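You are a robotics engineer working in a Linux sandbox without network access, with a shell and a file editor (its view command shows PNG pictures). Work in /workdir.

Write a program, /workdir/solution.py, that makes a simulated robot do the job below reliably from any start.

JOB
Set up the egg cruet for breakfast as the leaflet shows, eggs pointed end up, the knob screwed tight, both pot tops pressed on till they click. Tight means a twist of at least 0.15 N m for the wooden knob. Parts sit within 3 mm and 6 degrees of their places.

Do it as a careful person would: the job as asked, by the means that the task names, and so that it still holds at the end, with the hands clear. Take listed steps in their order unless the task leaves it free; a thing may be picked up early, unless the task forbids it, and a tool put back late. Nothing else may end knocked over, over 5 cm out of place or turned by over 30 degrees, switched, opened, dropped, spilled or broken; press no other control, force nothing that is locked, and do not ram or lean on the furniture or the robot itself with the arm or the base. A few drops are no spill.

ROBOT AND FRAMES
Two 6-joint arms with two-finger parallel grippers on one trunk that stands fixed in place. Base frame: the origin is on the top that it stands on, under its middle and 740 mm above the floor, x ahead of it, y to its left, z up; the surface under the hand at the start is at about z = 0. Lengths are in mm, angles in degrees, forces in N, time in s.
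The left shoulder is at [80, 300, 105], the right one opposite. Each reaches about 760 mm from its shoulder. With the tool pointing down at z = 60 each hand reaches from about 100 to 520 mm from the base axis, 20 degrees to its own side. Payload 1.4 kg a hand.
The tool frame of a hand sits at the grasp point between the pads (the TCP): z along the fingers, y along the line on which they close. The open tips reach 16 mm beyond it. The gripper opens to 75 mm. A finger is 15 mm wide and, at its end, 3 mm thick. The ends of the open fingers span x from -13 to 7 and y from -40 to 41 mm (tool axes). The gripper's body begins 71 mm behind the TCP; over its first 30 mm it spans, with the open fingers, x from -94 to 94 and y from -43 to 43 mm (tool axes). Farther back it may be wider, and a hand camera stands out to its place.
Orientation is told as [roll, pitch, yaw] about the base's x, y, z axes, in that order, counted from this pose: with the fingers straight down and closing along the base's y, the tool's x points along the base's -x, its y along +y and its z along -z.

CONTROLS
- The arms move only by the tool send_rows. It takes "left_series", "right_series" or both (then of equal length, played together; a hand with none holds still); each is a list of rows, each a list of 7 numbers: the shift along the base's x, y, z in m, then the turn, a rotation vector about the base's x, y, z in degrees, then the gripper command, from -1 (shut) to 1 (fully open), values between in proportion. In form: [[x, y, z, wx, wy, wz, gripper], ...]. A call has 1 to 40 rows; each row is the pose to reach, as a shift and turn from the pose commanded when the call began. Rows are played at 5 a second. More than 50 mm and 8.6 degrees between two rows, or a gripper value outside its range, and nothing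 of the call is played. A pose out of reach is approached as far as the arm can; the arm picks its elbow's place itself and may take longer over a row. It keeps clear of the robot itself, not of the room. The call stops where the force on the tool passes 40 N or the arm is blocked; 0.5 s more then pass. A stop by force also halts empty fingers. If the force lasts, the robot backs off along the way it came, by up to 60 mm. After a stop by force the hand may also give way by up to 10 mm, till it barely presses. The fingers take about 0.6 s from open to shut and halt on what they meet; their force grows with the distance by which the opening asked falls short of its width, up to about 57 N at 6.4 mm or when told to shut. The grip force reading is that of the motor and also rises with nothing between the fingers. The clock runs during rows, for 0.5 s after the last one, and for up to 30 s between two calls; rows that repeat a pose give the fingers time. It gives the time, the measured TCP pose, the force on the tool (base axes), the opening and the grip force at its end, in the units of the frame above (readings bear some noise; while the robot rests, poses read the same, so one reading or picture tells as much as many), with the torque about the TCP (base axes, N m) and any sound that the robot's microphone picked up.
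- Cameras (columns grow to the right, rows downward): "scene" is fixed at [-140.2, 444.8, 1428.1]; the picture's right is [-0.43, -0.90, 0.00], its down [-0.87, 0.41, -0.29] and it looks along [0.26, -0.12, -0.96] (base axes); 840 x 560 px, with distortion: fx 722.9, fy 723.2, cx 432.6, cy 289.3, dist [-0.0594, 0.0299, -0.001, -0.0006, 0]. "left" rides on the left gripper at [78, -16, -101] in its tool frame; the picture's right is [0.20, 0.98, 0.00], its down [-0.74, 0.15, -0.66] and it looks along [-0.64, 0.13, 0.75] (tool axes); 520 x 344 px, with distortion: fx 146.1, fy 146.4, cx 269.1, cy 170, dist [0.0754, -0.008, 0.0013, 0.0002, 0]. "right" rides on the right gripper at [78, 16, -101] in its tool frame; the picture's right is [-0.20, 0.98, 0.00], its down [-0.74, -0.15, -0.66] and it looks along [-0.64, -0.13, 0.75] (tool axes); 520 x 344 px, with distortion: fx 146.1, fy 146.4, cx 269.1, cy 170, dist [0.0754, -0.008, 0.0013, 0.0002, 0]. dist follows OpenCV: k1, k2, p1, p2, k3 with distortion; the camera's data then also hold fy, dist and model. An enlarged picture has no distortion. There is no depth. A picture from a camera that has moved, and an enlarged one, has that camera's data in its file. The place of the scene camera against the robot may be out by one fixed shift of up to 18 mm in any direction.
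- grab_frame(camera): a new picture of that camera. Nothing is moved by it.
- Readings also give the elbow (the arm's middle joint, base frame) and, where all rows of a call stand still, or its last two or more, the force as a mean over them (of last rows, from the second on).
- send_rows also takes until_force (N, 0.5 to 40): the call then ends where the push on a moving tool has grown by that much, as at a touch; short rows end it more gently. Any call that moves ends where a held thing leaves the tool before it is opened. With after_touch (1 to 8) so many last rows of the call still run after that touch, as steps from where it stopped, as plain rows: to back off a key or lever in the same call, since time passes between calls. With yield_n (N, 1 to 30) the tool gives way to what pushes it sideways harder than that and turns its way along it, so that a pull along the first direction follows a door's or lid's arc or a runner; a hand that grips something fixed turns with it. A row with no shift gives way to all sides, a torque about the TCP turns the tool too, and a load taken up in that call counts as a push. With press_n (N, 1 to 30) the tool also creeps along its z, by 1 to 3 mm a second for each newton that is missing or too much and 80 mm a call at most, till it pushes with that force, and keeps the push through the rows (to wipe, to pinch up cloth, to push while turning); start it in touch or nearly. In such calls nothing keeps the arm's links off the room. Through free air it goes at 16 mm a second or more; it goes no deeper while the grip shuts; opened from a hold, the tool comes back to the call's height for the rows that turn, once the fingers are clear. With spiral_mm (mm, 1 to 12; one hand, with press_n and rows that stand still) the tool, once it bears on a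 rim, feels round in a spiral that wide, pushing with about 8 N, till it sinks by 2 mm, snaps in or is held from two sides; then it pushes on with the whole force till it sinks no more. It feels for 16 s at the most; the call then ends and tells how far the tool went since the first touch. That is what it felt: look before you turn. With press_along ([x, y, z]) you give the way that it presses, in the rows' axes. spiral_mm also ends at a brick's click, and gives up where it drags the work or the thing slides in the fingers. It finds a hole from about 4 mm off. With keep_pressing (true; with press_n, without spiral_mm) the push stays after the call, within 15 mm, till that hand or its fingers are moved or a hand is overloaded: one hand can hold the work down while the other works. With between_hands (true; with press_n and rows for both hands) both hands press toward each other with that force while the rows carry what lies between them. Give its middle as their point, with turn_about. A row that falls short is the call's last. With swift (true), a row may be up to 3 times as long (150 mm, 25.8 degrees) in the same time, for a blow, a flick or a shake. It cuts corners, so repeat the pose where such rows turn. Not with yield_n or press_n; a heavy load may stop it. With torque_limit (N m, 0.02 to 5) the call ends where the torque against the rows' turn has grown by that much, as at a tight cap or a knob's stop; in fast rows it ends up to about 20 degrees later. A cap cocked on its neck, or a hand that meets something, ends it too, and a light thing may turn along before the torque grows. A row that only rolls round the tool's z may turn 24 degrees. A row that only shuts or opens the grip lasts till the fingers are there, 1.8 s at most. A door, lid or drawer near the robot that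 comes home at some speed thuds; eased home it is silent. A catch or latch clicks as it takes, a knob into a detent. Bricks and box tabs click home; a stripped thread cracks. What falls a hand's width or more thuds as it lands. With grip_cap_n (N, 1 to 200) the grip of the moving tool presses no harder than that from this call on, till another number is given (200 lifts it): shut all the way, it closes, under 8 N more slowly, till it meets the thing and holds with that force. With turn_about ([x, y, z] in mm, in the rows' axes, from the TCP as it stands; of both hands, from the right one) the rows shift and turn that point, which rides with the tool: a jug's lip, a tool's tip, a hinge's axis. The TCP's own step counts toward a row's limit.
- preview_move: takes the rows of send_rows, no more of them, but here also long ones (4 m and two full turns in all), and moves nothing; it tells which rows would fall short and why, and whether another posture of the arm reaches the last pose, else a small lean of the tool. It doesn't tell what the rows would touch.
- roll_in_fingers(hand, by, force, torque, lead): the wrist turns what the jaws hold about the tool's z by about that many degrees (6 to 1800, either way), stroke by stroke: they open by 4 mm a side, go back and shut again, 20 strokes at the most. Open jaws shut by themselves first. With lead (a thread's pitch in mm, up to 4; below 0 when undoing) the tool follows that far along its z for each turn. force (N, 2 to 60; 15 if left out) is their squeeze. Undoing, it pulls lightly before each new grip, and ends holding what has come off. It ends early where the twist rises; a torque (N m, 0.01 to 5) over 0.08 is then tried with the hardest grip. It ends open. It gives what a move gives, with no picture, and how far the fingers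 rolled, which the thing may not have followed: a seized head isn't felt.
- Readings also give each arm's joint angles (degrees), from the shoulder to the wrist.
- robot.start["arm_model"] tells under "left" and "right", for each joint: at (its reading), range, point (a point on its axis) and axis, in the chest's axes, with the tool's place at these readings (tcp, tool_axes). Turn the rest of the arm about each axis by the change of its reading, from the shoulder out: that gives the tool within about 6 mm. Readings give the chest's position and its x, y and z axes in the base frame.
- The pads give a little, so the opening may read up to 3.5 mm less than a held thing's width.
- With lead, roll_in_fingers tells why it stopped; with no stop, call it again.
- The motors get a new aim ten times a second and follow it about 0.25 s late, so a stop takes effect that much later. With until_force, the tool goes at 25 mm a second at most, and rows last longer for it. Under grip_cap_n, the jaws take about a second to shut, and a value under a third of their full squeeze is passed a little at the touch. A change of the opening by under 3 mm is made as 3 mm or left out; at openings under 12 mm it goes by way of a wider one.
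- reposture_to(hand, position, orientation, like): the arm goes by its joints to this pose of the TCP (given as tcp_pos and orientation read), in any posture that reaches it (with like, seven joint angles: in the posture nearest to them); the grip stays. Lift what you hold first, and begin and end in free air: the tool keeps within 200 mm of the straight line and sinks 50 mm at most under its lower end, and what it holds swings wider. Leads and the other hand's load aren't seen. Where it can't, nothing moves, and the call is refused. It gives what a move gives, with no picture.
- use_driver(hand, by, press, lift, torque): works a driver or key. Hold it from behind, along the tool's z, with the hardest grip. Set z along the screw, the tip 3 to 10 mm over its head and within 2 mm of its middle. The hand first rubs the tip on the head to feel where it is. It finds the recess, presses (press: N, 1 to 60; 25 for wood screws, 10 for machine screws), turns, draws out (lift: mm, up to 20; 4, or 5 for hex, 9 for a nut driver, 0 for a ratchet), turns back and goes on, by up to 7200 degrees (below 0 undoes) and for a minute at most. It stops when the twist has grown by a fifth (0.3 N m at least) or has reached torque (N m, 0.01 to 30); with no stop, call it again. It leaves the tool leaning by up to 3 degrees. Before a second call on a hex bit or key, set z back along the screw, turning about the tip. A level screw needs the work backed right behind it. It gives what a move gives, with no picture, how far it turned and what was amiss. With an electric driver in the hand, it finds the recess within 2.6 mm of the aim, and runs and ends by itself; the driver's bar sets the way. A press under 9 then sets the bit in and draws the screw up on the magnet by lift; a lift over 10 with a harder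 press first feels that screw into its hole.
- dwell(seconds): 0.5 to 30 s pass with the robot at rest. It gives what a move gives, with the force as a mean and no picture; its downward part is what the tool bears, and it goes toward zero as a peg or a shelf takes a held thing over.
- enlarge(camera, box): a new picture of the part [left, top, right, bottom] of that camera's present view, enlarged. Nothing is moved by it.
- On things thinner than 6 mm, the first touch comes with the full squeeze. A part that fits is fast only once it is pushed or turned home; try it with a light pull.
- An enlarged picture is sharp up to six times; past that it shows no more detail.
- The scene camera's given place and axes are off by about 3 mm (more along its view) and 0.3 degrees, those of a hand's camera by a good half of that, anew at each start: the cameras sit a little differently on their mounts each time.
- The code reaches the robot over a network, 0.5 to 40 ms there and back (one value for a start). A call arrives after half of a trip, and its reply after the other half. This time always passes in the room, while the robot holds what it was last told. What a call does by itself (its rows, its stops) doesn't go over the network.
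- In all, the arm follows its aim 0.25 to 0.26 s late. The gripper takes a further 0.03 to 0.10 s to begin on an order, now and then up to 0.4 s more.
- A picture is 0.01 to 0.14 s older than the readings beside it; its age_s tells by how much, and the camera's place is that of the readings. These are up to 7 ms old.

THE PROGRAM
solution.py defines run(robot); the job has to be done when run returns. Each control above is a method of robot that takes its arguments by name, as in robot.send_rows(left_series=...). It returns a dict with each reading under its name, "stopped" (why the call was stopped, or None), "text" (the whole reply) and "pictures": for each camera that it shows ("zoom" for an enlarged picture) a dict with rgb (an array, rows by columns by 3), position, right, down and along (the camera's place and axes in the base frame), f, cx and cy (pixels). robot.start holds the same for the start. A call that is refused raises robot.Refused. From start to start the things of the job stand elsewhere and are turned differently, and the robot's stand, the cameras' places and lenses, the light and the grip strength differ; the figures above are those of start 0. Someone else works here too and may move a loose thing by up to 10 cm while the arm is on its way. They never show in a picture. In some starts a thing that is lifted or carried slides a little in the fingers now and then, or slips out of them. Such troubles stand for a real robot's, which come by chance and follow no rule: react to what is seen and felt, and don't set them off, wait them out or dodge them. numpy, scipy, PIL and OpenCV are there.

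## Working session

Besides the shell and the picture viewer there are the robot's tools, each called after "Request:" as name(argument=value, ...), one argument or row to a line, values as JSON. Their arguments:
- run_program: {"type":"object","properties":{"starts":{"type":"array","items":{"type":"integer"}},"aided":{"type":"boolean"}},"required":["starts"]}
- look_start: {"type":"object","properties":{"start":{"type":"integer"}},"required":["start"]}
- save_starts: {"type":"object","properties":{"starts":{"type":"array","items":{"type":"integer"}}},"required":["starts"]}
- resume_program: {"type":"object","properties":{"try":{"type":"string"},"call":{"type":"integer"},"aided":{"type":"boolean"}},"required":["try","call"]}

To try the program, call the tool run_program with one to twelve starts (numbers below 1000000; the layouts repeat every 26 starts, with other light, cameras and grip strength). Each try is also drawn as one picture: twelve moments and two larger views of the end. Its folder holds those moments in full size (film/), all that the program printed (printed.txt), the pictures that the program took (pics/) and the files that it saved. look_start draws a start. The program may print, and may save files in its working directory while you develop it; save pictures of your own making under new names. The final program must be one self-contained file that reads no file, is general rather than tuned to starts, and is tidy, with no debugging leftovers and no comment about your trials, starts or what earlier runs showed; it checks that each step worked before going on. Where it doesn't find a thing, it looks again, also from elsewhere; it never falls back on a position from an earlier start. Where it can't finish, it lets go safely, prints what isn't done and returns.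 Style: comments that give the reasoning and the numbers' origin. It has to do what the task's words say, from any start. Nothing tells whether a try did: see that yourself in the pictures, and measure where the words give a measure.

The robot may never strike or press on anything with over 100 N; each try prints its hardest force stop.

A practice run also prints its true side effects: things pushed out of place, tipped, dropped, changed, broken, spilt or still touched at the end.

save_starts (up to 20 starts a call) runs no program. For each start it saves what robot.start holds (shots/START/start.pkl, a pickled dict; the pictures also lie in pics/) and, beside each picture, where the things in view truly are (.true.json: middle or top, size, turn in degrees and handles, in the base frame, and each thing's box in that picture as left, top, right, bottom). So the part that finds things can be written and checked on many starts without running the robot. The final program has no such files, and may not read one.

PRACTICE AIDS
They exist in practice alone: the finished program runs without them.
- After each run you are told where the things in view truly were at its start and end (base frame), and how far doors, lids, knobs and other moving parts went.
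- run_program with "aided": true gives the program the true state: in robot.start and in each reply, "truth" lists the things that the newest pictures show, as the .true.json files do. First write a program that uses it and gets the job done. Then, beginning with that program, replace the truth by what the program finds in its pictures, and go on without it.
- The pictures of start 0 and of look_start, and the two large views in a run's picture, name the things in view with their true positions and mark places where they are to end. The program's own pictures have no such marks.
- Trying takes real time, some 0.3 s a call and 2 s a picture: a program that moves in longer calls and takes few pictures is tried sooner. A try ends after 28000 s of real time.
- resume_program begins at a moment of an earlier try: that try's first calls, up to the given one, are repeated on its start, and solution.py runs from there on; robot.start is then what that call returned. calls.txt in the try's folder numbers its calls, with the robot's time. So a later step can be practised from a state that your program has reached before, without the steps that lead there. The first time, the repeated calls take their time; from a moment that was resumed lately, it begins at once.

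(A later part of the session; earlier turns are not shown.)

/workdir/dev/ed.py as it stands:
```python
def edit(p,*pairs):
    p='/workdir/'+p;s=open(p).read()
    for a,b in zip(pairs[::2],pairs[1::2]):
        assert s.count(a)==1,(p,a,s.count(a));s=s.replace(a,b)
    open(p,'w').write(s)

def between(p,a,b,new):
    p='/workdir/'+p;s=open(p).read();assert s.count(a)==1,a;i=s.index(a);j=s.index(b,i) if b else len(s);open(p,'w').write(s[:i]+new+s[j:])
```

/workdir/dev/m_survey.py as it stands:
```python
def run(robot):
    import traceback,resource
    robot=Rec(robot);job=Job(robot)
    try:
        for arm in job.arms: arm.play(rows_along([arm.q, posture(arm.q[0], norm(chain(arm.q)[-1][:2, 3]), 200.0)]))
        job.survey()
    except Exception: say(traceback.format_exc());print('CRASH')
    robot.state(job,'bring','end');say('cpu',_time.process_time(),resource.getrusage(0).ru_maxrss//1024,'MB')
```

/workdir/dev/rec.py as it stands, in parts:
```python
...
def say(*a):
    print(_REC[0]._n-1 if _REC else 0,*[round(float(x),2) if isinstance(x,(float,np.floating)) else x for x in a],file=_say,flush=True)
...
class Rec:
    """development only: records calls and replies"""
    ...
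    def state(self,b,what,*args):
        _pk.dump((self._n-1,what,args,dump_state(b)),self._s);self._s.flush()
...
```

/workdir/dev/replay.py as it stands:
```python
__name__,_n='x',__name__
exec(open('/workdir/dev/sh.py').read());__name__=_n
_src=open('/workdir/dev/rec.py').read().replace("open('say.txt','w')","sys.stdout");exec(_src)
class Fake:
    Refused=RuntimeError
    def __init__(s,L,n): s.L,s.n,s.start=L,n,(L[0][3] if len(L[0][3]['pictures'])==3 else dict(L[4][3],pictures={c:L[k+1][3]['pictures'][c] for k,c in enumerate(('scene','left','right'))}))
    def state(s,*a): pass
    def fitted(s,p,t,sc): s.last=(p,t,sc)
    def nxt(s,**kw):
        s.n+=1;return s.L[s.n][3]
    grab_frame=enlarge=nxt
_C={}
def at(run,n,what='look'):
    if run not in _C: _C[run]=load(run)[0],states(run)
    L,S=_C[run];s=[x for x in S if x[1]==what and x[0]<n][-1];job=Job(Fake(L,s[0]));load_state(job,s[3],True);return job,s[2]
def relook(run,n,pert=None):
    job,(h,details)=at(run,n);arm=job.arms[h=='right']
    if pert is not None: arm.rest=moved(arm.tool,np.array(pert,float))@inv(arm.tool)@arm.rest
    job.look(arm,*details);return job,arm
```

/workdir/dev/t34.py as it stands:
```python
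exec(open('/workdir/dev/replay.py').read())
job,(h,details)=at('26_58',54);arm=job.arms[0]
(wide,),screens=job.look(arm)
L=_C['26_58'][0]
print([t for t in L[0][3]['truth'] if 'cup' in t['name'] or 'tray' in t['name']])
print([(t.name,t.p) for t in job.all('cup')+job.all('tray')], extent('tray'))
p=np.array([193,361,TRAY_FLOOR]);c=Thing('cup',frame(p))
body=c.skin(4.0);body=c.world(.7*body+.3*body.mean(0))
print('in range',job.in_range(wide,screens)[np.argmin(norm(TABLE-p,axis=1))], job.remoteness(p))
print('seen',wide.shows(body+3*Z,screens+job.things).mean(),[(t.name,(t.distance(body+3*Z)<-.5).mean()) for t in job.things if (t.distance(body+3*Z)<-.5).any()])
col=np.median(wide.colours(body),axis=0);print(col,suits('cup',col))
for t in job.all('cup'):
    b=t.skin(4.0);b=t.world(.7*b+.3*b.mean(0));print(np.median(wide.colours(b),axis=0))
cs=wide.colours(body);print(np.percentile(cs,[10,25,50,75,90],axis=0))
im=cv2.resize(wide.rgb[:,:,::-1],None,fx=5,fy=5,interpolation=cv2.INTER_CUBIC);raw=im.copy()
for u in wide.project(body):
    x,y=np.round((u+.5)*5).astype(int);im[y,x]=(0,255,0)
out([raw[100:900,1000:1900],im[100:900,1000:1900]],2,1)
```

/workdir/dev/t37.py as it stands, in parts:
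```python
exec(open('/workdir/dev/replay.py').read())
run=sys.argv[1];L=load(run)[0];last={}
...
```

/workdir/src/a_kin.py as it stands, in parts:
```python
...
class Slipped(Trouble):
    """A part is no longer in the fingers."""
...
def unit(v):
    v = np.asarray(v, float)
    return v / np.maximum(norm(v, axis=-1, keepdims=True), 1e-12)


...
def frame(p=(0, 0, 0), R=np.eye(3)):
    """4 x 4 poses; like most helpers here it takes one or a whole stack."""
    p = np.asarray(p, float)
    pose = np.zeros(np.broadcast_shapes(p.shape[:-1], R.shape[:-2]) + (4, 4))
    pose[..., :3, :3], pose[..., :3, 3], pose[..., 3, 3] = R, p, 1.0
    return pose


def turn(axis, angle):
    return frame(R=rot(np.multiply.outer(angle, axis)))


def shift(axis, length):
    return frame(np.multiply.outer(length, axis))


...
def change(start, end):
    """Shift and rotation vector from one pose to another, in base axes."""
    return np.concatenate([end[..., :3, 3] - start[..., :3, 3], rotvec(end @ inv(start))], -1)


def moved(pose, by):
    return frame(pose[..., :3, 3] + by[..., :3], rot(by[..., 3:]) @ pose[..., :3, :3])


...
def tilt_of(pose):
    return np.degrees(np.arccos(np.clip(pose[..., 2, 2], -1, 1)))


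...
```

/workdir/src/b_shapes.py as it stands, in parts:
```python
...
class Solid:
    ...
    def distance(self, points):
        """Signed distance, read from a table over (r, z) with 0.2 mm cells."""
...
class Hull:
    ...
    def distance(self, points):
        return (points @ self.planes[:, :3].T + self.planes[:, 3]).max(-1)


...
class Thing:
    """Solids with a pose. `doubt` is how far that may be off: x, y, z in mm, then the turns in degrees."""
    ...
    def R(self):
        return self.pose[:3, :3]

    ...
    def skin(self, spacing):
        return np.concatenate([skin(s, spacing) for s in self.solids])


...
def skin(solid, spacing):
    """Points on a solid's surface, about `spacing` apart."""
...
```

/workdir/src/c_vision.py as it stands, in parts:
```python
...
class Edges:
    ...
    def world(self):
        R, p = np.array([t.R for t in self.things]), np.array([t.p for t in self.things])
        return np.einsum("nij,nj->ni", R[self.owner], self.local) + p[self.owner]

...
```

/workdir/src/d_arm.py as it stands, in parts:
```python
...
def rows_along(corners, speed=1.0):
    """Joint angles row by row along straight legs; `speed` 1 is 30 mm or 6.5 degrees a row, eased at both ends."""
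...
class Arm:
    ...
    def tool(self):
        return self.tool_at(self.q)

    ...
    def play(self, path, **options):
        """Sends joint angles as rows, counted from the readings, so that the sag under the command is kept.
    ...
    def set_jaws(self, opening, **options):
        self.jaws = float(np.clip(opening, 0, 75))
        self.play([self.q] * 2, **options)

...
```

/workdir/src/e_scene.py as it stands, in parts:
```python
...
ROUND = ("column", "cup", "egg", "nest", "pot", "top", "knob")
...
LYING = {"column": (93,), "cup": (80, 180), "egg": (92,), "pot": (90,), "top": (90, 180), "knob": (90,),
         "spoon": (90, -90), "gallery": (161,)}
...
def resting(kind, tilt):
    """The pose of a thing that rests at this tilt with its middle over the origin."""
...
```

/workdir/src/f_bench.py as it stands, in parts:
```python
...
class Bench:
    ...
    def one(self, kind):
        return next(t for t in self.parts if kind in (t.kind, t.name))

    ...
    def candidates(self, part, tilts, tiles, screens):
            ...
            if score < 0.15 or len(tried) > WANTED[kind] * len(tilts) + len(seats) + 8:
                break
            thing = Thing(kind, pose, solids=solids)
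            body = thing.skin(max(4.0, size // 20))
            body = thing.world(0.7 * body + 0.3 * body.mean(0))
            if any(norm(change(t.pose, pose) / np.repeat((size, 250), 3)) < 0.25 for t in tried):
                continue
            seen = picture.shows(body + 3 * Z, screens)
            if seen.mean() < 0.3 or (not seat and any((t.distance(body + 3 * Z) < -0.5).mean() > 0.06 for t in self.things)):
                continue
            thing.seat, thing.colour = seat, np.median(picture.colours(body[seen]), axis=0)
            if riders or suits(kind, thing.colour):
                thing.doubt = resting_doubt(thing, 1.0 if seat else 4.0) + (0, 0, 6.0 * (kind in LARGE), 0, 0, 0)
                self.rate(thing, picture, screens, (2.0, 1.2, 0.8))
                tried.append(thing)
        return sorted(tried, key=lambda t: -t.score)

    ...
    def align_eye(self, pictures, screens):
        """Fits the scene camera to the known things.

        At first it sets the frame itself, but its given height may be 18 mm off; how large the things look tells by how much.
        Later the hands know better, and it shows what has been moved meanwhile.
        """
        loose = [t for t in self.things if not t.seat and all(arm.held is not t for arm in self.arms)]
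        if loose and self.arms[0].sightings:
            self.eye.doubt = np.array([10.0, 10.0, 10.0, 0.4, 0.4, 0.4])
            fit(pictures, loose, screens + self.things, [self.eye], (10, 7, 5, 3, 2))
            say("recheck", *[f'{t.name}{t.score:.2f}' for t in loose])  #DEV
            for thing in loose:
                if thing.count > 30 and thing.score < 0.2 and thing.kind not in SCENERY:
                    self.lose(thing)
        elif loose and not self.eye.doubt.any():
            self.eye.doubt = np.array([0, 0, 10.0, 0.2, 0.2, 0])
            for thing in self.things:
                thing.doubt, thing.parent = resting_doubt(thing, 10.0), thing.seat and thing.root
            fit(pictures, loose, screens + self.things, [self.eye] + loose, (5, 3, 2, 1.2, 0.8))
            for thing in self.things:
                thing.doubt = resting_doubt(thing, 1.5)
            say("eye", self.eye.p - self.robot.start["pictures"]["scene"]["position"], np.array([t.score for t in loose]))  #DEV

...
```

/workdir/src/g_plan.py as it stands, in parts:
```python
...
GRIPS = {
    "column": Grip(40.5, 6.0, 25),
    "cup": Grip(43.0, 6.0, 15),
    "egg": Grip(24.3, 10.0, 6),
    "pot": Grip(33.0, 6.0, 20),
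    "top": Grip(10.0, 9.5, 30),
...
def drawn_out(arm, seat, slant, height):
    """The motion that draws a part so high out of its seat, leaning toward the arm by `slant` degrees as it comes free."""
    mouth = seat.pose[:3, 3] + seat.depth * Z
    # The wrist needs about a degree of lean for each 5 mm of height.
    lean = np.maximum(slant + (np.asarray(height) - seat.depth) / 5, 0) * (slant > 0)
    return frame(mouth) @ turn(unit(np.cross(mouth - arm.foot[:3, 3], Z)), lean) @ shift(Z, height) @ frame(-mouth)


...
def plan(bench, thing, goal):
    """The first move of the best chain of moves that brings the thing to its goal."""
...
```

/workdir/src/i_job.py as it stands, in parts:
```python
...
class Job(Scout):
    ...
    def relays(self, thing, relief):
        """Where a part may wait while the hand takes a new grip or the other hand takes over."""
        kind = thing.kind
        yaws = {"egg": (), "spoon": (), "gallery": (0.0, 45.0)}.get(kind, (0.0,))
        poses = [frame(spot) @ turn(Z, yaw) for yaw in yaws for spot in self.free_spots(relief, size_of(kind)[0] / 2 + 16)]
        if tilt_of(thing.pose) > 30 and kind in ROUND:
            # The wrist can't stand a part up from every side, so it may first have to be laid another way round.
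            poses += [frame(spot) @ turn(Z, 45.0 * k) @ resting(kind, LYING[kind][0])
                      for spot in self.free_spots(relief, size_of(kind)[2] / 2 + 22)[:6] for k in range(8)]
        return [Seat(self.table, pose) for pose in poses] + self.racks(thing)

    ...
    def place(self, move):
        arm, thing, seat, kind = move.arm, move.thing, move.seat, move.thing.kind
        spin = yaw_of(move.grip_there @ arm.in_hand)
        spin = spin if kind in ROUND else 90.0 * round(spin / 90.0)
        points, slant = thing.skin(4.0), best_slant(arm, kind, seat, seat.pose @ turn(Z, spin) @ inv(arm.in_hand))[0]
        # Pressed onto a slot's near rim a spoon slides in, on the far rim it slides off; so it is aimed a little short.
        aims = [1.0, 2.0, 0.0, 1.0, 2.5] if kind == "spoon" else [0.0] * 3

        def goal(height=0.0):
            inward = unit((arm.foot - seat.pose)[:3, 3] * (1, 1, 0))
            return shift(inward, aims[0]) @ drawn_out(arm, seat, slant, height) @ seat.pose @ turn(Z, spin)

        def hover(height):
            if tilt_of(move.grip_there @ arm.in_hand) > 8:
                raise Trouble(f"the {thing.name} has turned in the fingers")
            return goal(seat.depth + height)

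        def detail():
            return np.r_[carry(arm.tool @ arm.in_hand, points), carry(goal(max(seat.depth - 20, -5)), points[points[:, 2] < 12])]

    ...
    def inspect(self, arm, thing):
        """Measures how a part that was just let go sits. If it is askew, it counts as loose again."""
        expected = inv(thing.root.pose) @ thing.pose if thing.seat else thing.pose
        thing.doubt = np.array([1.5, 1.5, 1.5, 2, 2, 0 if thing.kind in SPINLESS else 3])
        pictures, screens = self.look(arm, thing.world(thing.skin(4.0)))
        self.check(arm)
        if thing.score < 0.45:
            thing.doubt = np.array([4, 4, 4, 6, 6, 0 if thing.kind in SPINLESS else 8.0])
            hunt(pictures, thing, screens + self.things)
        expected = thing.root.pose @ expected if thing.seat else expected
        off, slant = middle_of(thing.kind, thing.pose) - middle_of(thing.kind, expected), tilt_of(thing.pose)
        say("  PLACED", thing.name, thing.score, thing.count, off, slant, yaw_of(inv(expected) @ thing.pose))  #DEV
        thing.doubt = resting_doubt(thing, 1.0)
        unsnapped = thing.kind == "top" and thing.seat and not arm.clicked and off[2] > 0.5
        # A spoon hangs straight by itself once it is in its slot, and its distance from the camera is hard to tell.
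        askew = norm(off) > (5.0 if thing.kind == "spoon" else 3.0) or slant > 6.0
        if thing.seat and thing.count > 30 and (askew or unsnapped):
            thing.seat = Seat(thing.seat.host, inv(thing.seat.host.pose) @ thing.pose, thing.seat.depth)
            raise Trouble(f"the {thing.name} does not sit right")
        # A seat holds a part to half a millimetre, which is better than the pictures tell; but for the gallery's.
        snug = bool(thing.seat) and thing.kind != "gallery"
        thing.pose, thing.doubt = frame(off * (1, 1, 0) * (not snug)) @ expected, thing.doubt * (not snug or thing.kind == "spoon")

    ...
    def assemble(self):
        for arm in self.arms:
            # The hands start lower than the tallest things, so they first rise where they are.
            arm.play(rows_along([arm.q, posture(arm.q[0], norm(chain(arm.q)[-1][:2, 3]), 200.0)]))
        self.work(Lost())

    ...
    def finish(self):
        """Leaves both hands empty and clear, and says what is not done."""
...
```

```bash
cd /workdir; export OMP_NUM_THREADS=1; cat > /tmp/e.py <<'E'
exec(open('dev/ed.py').read())
edit('src/i_job.py','''        # Pressed onto a slot's near rim a spoon slides in, on the far rim it slides off; so it is aimed a little short.
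        aims = [1.0, 2.0, 0.0, 1.0, 2.5] if kind == "spoon" else [0.0] * 3

        def goal(height=0.0):
            inward = unit((arm.foot - seat.pose)[:3, 3] * (1, 1, 0))
            return shift(inward, aims[0]) @ drawn_out(arm, seat, slant, height) @ seat.pose @ turn(Z, spin)
''','''        # Pressed onto a slot's near rim a spoon slides in, on the far rim it slides off. So it is aimed a millimetre
        # toward the camera, and after a miss to either side of that.
        near = move.grip_there[0, 0]
        aims = list(1.15 * near + np.copysign(0.9, near) * np.array([0, 1, -1, 0, 2])) if kind == "spoon" else [0.0] * 3

        def goal(height=0.0):
            return drawn_out(arm, seat, slant, height) @ seat.pose @ shift(X, aims[0]) @ turn(Z, spin)
''')
E
python /tmp/e.py; grep -l "slipped" runs/*/say.txt; grep -h -B6 -A14 "TROUBLE.*slipped" runs/*/say.txt | cut -c1-200; ls runs | cut -c1-3 | uniq -c | tr '\n' ' '
```

```text
runs/023_start11/say.txt
runs/025_start53/say.txt
163   !! left stopped in row 6 (left hand): the held thing left the tool; the commanded pose is now the measured one None 28.3 [ 1.  -0.5  0.7]
163 TROUBLE the left hand was stopped on its way: stopped in row 6 (left hand): the held thing left the tool; the commanded pose is now the measured one
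164 MOVE cup left 0.61 [247. 308.  12.] to [420.  61.  14.] lean 15 yaw 0 
164 travel left 3 [-33.  27.  79.  60.  -9. -35.]
168 look left 0.54  cam [-3.46  0.89 -0.03  0.2  -0.03  0.64]
168   held 0.04 0.12  [ 8.73  5.31 -1.57 -7.53 18.26 -0.31] 0.0
168 TROUBLE the cup has slipped
168 LOST cup [416.67  61.59  39.79] 0.12 325.0
171 look left 0.54  cam [ 0.82 -1.   -1.18  0.02  0.32 -0.35] salt0.30/20 pepper0.13/13
175 travel left 2 [125. -14.  96.  73.  -0.   0.]
177 travel right 2 [-85. -14.  96.  73.   0.   0.]
185 travel left 2 [ 25. -14.  96.  73.   0.   0.]
186 travel right 2 [-85. -14.  96.  73.   0.   0.]
189 recheck base0.71 tray0.82 tray0.84 leaflet0.55 block0.77 cup0.00 gallery0.68 salt0.85 pepper0.53 gold0.50 silver0.64 knob0.43 nest0.82 nest0.72
189 cand cup 1.22@248,297/0 0.61@254,261/80 0.47@260,312/180 0.46@252,292/180 0.37@292,310/80 0.30@216,308/80
189 missing [] [-0.8 -0.9 -0.8 -0.8 -1.  -0.5 -0.7 -0.7 -0.8 -0.9 -0.9 -0.9 -0.4 -0.4 -0.3 -0.4]
189 MOVE cup left 1.05 [ 69. 457.   0.] to [422.  61.  14.] lean 15 yaw 45 
189 travel right 2 [-55. -14.  96.  73.  -0.   0.]
190 travel left 3 [ 93. -26. 135.  59. -12. -49.]
193 look left 0.36  cam [-2.13 -0.77  0.26 -0.14  0.04  0.23] cup0.26/511 nest0.28/15
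194   second look cup 0.6 477.0
--
488   shut 40.3 6.1 [-0.73 -0.46 -2.95 -0.12  0.3   0.  ] [0.  0.2 1.5]
491 look left 0.72  cam [-0.28 -0.41  0.01 -0.1   0.01  0.06]
491   held 0.49 0.70  [-0.15  0.34  0.04 -0.02  0.05 -0.  ] 40.3
491   lifted 40.3 tilt 0.85 [-0.1  0.3 -2. ]
491 travel left 3 [-10.  12.  75.  68.  -5. -12.]
492   !! left stopped in row 10 (left hand): the held thing left the tool; the commanded pose is now the measured one None 17.3 [3.5 1.  2.2]
492 TROUBLE the egg has slipped out
492 LOST egg [425.43 390.62 108.03] 0.7 148.0
495 look left 0.64  cam [ 0.12 -2.04 -1.12  0.3   0.3  -0.42] silver0.30/15
499 cand egg 1.40>1.37@389,449/0 0.94>0.78@404,470/83 0.69>0.38@370,445/93
499 MOVE egg left 3.5 [390. 449.   4.] to [422. 166.  40.] lean 15 yaw 30 
499 travel left 2 [25. 15. 96. 55.  0.  0.]
502 look left 0.61  cam [ 1.42 -1.23 -0.54 -0.12  0.08 -0.11] nest0.15/198
502   steer [ 2.47 -2.82  1.78 -0.36 -0.34 -0.94]
505 look left 0.62  cam [-1.11  1.49  0.24  0.03  0.02  0.26] nest0.15/200
505   steer [-1.75  3.2   0.35 -0.04  0.14  0.75]
508 look left 0.58  cam [ 0.03 -0.08  0.24 -0.08  0.16 -0.24] nest0.14/249
508   steer [ 0.72  0.63  0.57  0.19  0.11 -0.14]
511 look left 0.58  cam [-0.28  0.48 -0.6   0.01  0.03  0.05] nest0.16/248
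511   steer [-0.24  0.68 -0.75 -0.23  0.15  0.01]
511   thing egg 0.69 217.0 [389.57 449.25   4.  ]
      1 002       1 004       1 005       4 006       1 007       3 008       1 009       2 010      12 011       1 012       1 013       2 014       1 015       1 016       1 017       1 018       1 019       1 020       2 021       4 022       3 023      10 024      10 025      10 026 
```

```bash
cd /workdir; export OMP_NUM_THREADS=1; cat > /tmp/e.py <<'E'
exec(open('dev/ed.py').read())
edit('src/i_job.py','''        if tilt_of(thing.pose) > 30 and kind in ROUND:''','''        if tilt_of(thing.pose) > 30 and kind != "gallery":''',
'resting(kind, LYING[kind][0])','resting(kind, LYING[kind][0] * (-1 if thing.R[2, 0] > 0.5 else 1))')
E
python /tmp/e.py; cat dev/build.py; cat > dev/m_drop.py <<'E'
class Clumsy(Job):
    """practice only: lets parts go in mid air, and mislays the base in its own mind, to try the recovery"""
    def follow(s,arm,corners):
        if arm.held and arm.held.kind in s.drops:
            s.drops.remove(arm.held.kind);name=arm.held.name
            arm.play(rows_along(corners,.7)[:s.rng.integers(3,9)]);say('DROP',name,(arm.tool@arm.in_hand)[:3,3])
            arm.set_jaws(arm.width+12);arm.set_jaws(0.);arm.rest=np.eye(4)
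            raise Slipped(f'the {name} has slipped out')
        Job.follow(s,arm,corners)
    def place(s,move):
        if move.thing.kind==s.shove:
            s.shove=None;b=s.one('base');a=s.rng.uniform(2,4.3);d=s.rng.uniform(30,90)
            m=moved(b.pose,np.array([d*np.cos(a),d*np.sin(a),0,0,0,s.rng.uniform(-20,20)]))@inv(b.pose);say('SHOVE',change(b.pose,m@b.pose))
            for t in s.parts:
                if t.root is b: t.pose=m@t.pose
            move=plan(s,move.thing,move.goal)._replace(seat=move.goal)
        Job.place(s,move)
def run(robot):
    import traceback,resource
    robot=Rec(robot);job=Clumsy(robot);job.rng=rng=np.random.default_rng(int(abs(sum(robot.start['pictures']['scene']['position']))*100))
    job.drops=[k for k in GRIPS if rng.random()<(.7 if k=='spoon' else .35)];job.shove=rng.choice(['cup','pot','egg','column',None,None,None,None]);say('DROPS',job.drops,job.shove)
    try:
        job.assemble()
        job.finish()
    except Exception: say(traceback.format_exc());print('CRASH')
    robot.state(job,'bring','end');say("cpu",_time.process_time(),resource.getrusage(0).ru_maxrss//1024,"MB")
E
python dev/build.py m_survey.py; python dev/t34.py | tail -9 | head -4
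```

```text
# build.py final | build.py main.py [RUN CALL]
import sys,glob,re,pickle,base64,zlib
sys.path.insert(0,'/workdir/dev')
src=''.join(open(f).read().rstrip('\n')+'\n\n\n' for f in sorted(glob.glob('/workdir/src/*.py')))
if sys.argv[1]=='final':
    src=''.join(l for l in src.splitlines(True) if '#DEV' not in l).rstrip('\n')+'\n'
else:
    src+=open('/workdir/dev/rec.py').read()+'\nSTATE=None\n'
    if len(sys.argv)>2:
        from load import rundir
        f=open(rundir(sys.argv[2])+'/states.pkl','rb');S=[]
        while True:
            try: S.append(pickle.load(f))
            except Exception: break
        s=[x for x in S if x[1] in('bring','look') and x[0]<=int(sys.argv[3])][-1];print('state at',s[0],s[1])
        src+='STATE=_pk.loads(_zl.decompress(_b64.b64decode(%r)))\n'%base64.b64encode(zlib.compress(pickle.dumps(s[3])))
    src+=''.join(open('/workdir/dev/'+f).read()+'\n' for f in sys.argv[1].split(','))
open('/workdir/solution.py','w').write(src);compile(src,'s','exec');print(len(src.splitlines()),'lines')
2084 lines
[-0.38 -0.3   0.01] True
[-0.7  -0.32 -0.01]
[-0.15 -0.56 -0.04]
[-0.79 -0.42 -0.01]
```

Request:
run_program(
  starts=[58,48,62,1042],
  aided=true,
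)

```text
start 58: the program ran to its end; ended at 87 s after 63 calls; force stops 0; side effects: none; picture: runs/030_start58/film.png
truly, at the start (base frame, mm): cruet base middle [266.0, 90.0, 63.0], turned 6.0 degrees; column middle [406.0, 271.0, 45.0], turned -90.0 degrees; teal egg cup middle [217.0, 442.0, 27.0], turned -90.0 degrees; boiled egg middle [312.0, 441.0, 32.0], turned -90.0 degrees; teal egg cup middle [187.0, 362.0, 27.0], turned 103.0 degrees; boiled egg middle [312.0, 356.0, 32.0], turned -90.0 degrees; teal egg cup middle [216.0, 272.0, 27.0], turned -90.0 degrees; boiled egg middle [407.0, 441.0, 32.0], turned -90.0 degrees; teal egg cup middle [311.0, 271.0, 27.0], turned -90.0 degrees; boiled egg middle [407.0, 356.0, 32.0], turned -90.0 degrees; salt pot middle [350.0, -248.0, 31.0], turned -90.0 degrees; pepper pot middle [350.0, -314.0, 31.0], turned -90.0 degrees; spoon gallery middle [335.0, -155.0, 13.0], turned -78.0 degrees; egg spoon middle [440.0, -148.0, 61.0], turned -90.0 degrees; egg spoon middle [440.0, -198.0, 61.0], turned -90.0 degrees; egg spoon middle [440.0, -248.0, 61.0], turned -90.0 degrees
truly, at the end (base frame, mm): cruet base middle [266.0, 90.0, 63.0], turned 6.0 degrees; column middle [406.0, 271.0, 45.0], turned -90.0 degrees; teal egg cup middle [217.0, 442.0, 27.0], turned -90.0 degrees; boiled egg middle [312.0, 441.0, 32.0], turned -90.0 degrees; teal egg cup middle [187.0, 362.0, 27.0], turned 103.0 degrees; boiled egg middle [312.0, 356.0, 32.0], turned -90.0 degrees; teal egg cup middle [216.0, 272.0, 27.0], turned -90.0 degrees; boiled egg middle [407.0, 441.0, 32.0], turned -90.0 degrees; teal egg cup middle [311.0, 271.0, 27.0], turned -90.0 degrees; boiled egg middle [407.0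, 356.0, 32.0], turned -90.0 degrees; salt pot middle [350.0, -248.0, 31.0], turned -90.0 degrees; pepper pot middle [350.0, -314.0, 31.0], turned -90.0 degrees; spoon gallery middle [335.0, -155.0, 13.0], turned -78.0 degrees; egg spoon middle [440.0, -148.0, 61.0], turned -90.0 degrees; egg spoon middle [440.0, -198.0, 61.0], turned -90.0 degrees; egg spoon middle [440.0, -248.0, 61.0], turned -90.0 degrees

start 48: the program ran to its end; ended at 115 s after 95 calls; force stops 0; side effects: none; picture: runs/030_start48/film.png
truly, at the start (base frame, mm): cruet base middle [365.0, 27.0, 63.0], turned -91.0 degrees; column middle [408.0, 216.0, 45.0], turned -90.0 degrees; teal egg cup middle [200.0, 387.0, 27.0], turned 119.0 degrees; boiled egg middle [314.0, 386.0, 32.0], turned -90.0 degrees; teal egg cup middle [218.0, 301.0, 27.0], turned -90.0 degrees; boiled egg middle [313.0, 301.0, 32.0], turned -90.0 degrees; teal egg cup middle [218.0, 216.0, 27.0], turned -90.0 degrees; boiled egg middle [409.0, 386.0, 32.0], turned -90.0 degrees; teal egg cup middle [313.0, 216.0, 27.0], turned -90.0 degrees; boiled egg middle [408.0, 301.0, 32.0], turned -90.0 degrees; salt pot middle [362.0, -299.0, 31.0], turned -92.0 degrees; pepper pot middle [359.0, -365.0, 31.0], turned -92.0 degrees; spoon gallery middle [350.0, -206.0, 13.0], turned -80.0 degrees; egg spoon middle [455.0, -202.0, 61.0], turned -92.0 degrees; egg spoon middle [453.0, -252.0, 61.0], turned -92.0 degrees; egg spoon middle [452.0, -302.0, 61.0], turned -92.0 degrees
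truly, at the end (base frame, mm): cruet base middle [365.0, 27.0, 63.0], turned -91.0 degrees; column middle [408.0, 216.0, 45.0], turned -90.0 degrees; teal egg cup middle [200.0, 387.0, 27.0], turned 119.0 degrees; boiled egg middle [314.0, 386.0, 32.0], turned -90.0 degrees; teal egg cup middle [218.0, 301.0, 27.0], turned -90.0 degrees; boiled egg middle [313.0, 301.0, 32.0], turned -90.0 degrees; teal egg cup middle [218.0, 216.0, 27.0], turned -90.0 degrees; boiled egg middle [409.0, 386.0, 32.0], turned -90.0 degrees; teal egg cup middle [313.0, 216.0, 27.0], turned -90.0 degrees; boiled egg middle [408.0, 301.0, 32.0], turned -90.0 degrees; salt pot middle [362.0, -299.0, 31.0], turned -92.0 degrees; pepper pot middle [359.0, -365.0, 31.0], turned -92.0 degrees; spoon gallery middle [350.0, -206.0, 13.0], turned -80.0 degrees; egg spoon middle [455.0, -202.0, 61.0], turned -92.0 degrees; egg spoon middle [453.0, -252.0, 61.0], turned -92.0 degrees; silver pot top middle [255.0, -362.0, 14.0], turned -92.0 degrees

start 62: the program ran to its end; ended at 91 s after 65 calls; force stops 0; side effects: none; picture: runs/030_start62/film.png
truly, at the start (base frame, mm): cruet base middle [335.0, 119.0, 63.0], turned -97.0 degrees; column middle [430.0, 322.0, 45.0], turned -90.0 degrees; teal egg cup middle [63.0, 538.0, 23.0], turned 171.0 degrees; boiled egg middle [335.0, 492.0, 32.0], turned -90.0 degrees; teal egg cup middle [261.0, 488.0, 27.0], turned -49.0 degrees; boiled egg middle [335.0, 407.0, 32.0], turned -90.0 degrees; teal egg cup middle [240.0, 322.0, 27.0], turned -90.0 degrees; boiled egg middle [430.0, 492.0, 32.0], turned -90.0 degrees; teal egg cup middle [335.0, 322.0, 27.0], turned -90.0 degrees; boiled egg middle [430.0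, 407.0, 32.0], turned -90.0 degrees; salt pot middle [350.0, -198.0, 31.0], turned -90.0 degrees; pepper pot middle [350.0, -264.0, 31.0], turned -90.0 degrees; spoon gallery middle [335.0, -105.0, 13.0], turned -78.0 degrees; egg spoon middle [440.0, -98.0, 61.0], turned -90.0 degrees; egg spoon middle [440.0, -148.0, 61.0], turned -90.0 degrees; egg spoon middle [440.0, -198.0, 61.0], turned -90.0 degrees
truly, at the end (base frame, mm): cruet base middle [335.0, 119.0, 63.0], turned -97.0 degrees; column middle [430.0, 322.0, 45.0], turned -90.0 degrees; teal egg cup middle [63.0, 538.0, 23.0], turned 171.0 degrees; boiled egg middle [335.0, 492.0, 32.0], turned -90.0 degrees; teal egg cup middle [261.0, 488.0, 27.0], turned -49.0 degrees; boiled egg middle [335.0, 407.0, 32.0], turned -90.0 degrees; teal egg cup middle [240.0, 322.0, 27.0], turned -90.0 degrees; boiled egg middle [430.0, 492.0, 32.0], turned -90.0 degrees; teal egg cup middle [335.0, 322.0, 27.0], turned -90.0 degrees; boiled egg middle [430.0, 407.0, 32.0], turned -90.0 degrees; salt pot middle [350.0, -198.0, 31.0], turned -90.0 degrees; pepper pot middle [350.0, -264.0, 31.0], turned -90.0 degrees; spoon gallery middle [335.0, -105.0, 13.0], turned -78.0 degrees; egg spoon middle [440.0, -98.0, 61.0], turned -90.0 degrees; egg spoon middle [440.0, -148.0, 61.0], turned -90.0 degrees; egg spoon middle [440.0, -198.0, 61.0], turned -90.0 degrees

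start 1042: the program ran to its end; ended at 85 s after 64 calls; force stops 0; side effects: none; picture: runs/030_start1042/film.png
truly, at the start (base frame, mm): cruet base middle [299.0, 152.0, 63.0], turned -174.0 degrees; column middle [426.0, 316.0, 45.0], turned -90.0 degrees; teal egg cup middle [66.0, 457.0, 23.0], turned 67.0 degrees; boiled egg middle [329.0, 485.0, 32.0], turned -90.0 degrees; teal egg cup middle [218.0, 386.0, 27.0], turned 39.0 degrees; boiled egg middle [330.0, 400.0, 32.0], turned -90.0 degrees; teal egg cup middle [236.0, 314.0, 27.0], turned -90.0 degrees; boiled egg middle [424.0, 486.0, 32.0], turned -90.0 degrees; teal egg cup middle [331.0, 315.0, 27.0], turned -90.0 degrees; boiled egg middle [425.0, 401.0, 32.0], turned -90.0 degrees; salt pot middle [350.0, -198.0, 31.0], turned -90.0 degrees; pepper pot middle [350.0, -264.0, 31.0], turned -90.0 degrees; spoon gallery middle [335.0, -105.0, 13.0], turned -78.0 degrees; egg spoon middle [440.0, -98.0, 61.0], turned -90.0 degrees; egg spoon middle [440.0, -148.0, 61.0], turned -90.0 degrees; egg spoon middle [440.0, -198.0, 61.0], turned -90.0 degrees
truly, at the end (base frame, mm): cruet base middle [299.0, 152.0, 63.0], turned -174.0 degrees; column middle [426.0, 316.0, 45.0], turned -90.0 degrees; teal egg cup middle [66.0, 457.0, 23.0], turned 67.0 degrees; boiled egg middle [329.0, 485.0, 32.0], turned -90.0 degrees; teal egg cup middle [218.0, 386.0, 27.0], turned 39.0 degrees; boiled egg middle [330.0, 400.0, 32.0], turned -90.0 degrees; teal egg cup middle [236.0, 314.0, 27.0], turned -90.0 degrees; boiled egg middle [424.0, 486.0, 32.0], turned -90.0 degrees; teal egg cup middle [331.0, 315.0, 27.0], turned -90.0 degrees; boiled egg middle [425.0, 401.0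, 32.0], turned -90.0 degrees; salt pot middle [350.0, -198.0, 31.0], turned -90.0 degrees; pepper pot middle [350.0, -264.0, 31.0], turned -90.0 degrees; spoon gallery middle [335.0, -105.0, 13.0], turned -78.0 degrees; egg spoon middle [440.0, -98.0, 61.0], turned -90.0 degrees; egg spoon middle [440.0, -148.0, 61.0], turned -90.0 degrees; egg spoon middle [440.0, -198.0, 61.0], turned -90.0 degrees
```

```bash
cd /workdir; grep -E "cand (tray|cup)|missing|Error|cpu|LOST" runs/030_*/say.txt | sed 's/runs.//;s/.say.txt//' | cut -c1-170; python dev/build.py m_drop.py; df -h /workdir | tail -1; du -sh runs
```

```text
030_start1042:5 cand tray 1.36>1.36@343,-172/0 1.33>1.33@340,400/0 0.81>0.81@323,-152/0 0.74>0.74@320,382/0
030_start1042:14 cand cup 1.15>1.20@245,310/0 1.16>1.18@340,310/0 1.13>1.15@228,382/0
030_start1042:29 missing ['cup']
030_start1042:64 cand cup 1.07>1.01@72,452/0
030_start1042:64 cpu 32.43 386 MB
030_start48:6 cand tray 0.91>0.91@316,287/0 0.66>0.66@204,-275/0 0.59>0.59@232,308/0 0.56>0.56@338,309/0 0.58>0.21@401,730/0
030_start48:13 cand cup 1.15>1.23@203,371/0 1.19>1.15@316,200/0 1.17>1.14@222,286/0 1.17>1.11@221,201/0
030_start48:27 cand tray 1.17>1.17@329,-266/0
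030_start48:30 missing ['egg']
030_start48:95 cpu 38.3 373 MB
030_start58:7 cand tray 1.28>1.28@319,353/0 1.27>1.27@342,-226/0 0.87>0.87@338,332/0 0.76>0.76@320,-203/0
030_start58:15 cand cup 1.22>1.20@316,269/0 1.10>1.18@223,440/0
030_start58:32 cand cup 1.25>1.19@221,270/0
030_start58:32 missing ['cup', 'egg']
030_start58:62 cand cup 1.13>0.92@191,358/0
030_start58:63 cpu 32.29 356 MB
030_start62:7 cand tray 1.19>1.19@323,-158/0 1.05>1.05@325,426/0 0.89>0.89@299,-134/0 1.01>0.67@417,-596/0 0.91>0.56@397,-616/0
030_start62:14 cand cup 1.24>1.23@319,321/0
030_start62:31 cand cup 1.31>1.26@47,536/0 1.20>1.21@224,321/0
030_start62:31 missing ['block', 'cup', 'spoon', 'spoon', 'spoon', 'spoon']
030_start62:62 cand cup 1.10>1.15@243,486/0
030_start62:65 cpu 31.36 343 MB
2102 lines
/dev/vda        252G  8.1G   74G  10% /
6.2G	runs
```

```bash
cd /workdir; export OMP_NUM_THREADS=1; python - <<'E'
exec(open('/workdir/dev/replay.py').read())
job,_=at('26_48',33);t=Thing('tray',frame((351,-289,0))@turn(Z,-2.));b=t.skin(15.);b=t.world(.7*b+.3*b.mean(0))
print([(u.name,round((u.distance(b+3*Z)<-.5).mean(),2)) for u in job.things if (u.distance(b+3*Z)<-.5).any()])
exec(open('dev/ed.py').read())
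edit('src/f_bench.py','''            if seen.mean() < 0.3 or (not seat and any((t.distance(body + 3 * Z) < -0.5).mean() > 0.06 for t in self.things)):
''','''            taken = not seat and kind != "tray" and any((t.distance(body + 3 * Z) < -0.5).mean() > 0.06 for t in self.things)
            if seen.mean() < 0.3 or taken:
''')
E
python dev/build.py m_drop.py
```

```text
[('block', np.float64(0.07)), ('gallery', np.float64(0.04)), ('salt', np.float64(0.01)), ('pepper', np.float64(0.03)), ('gold', np.float64(0.01)), ('silver', np.float64(0.03)), ('knob', np.float64(0.0))]
2103 lines
```

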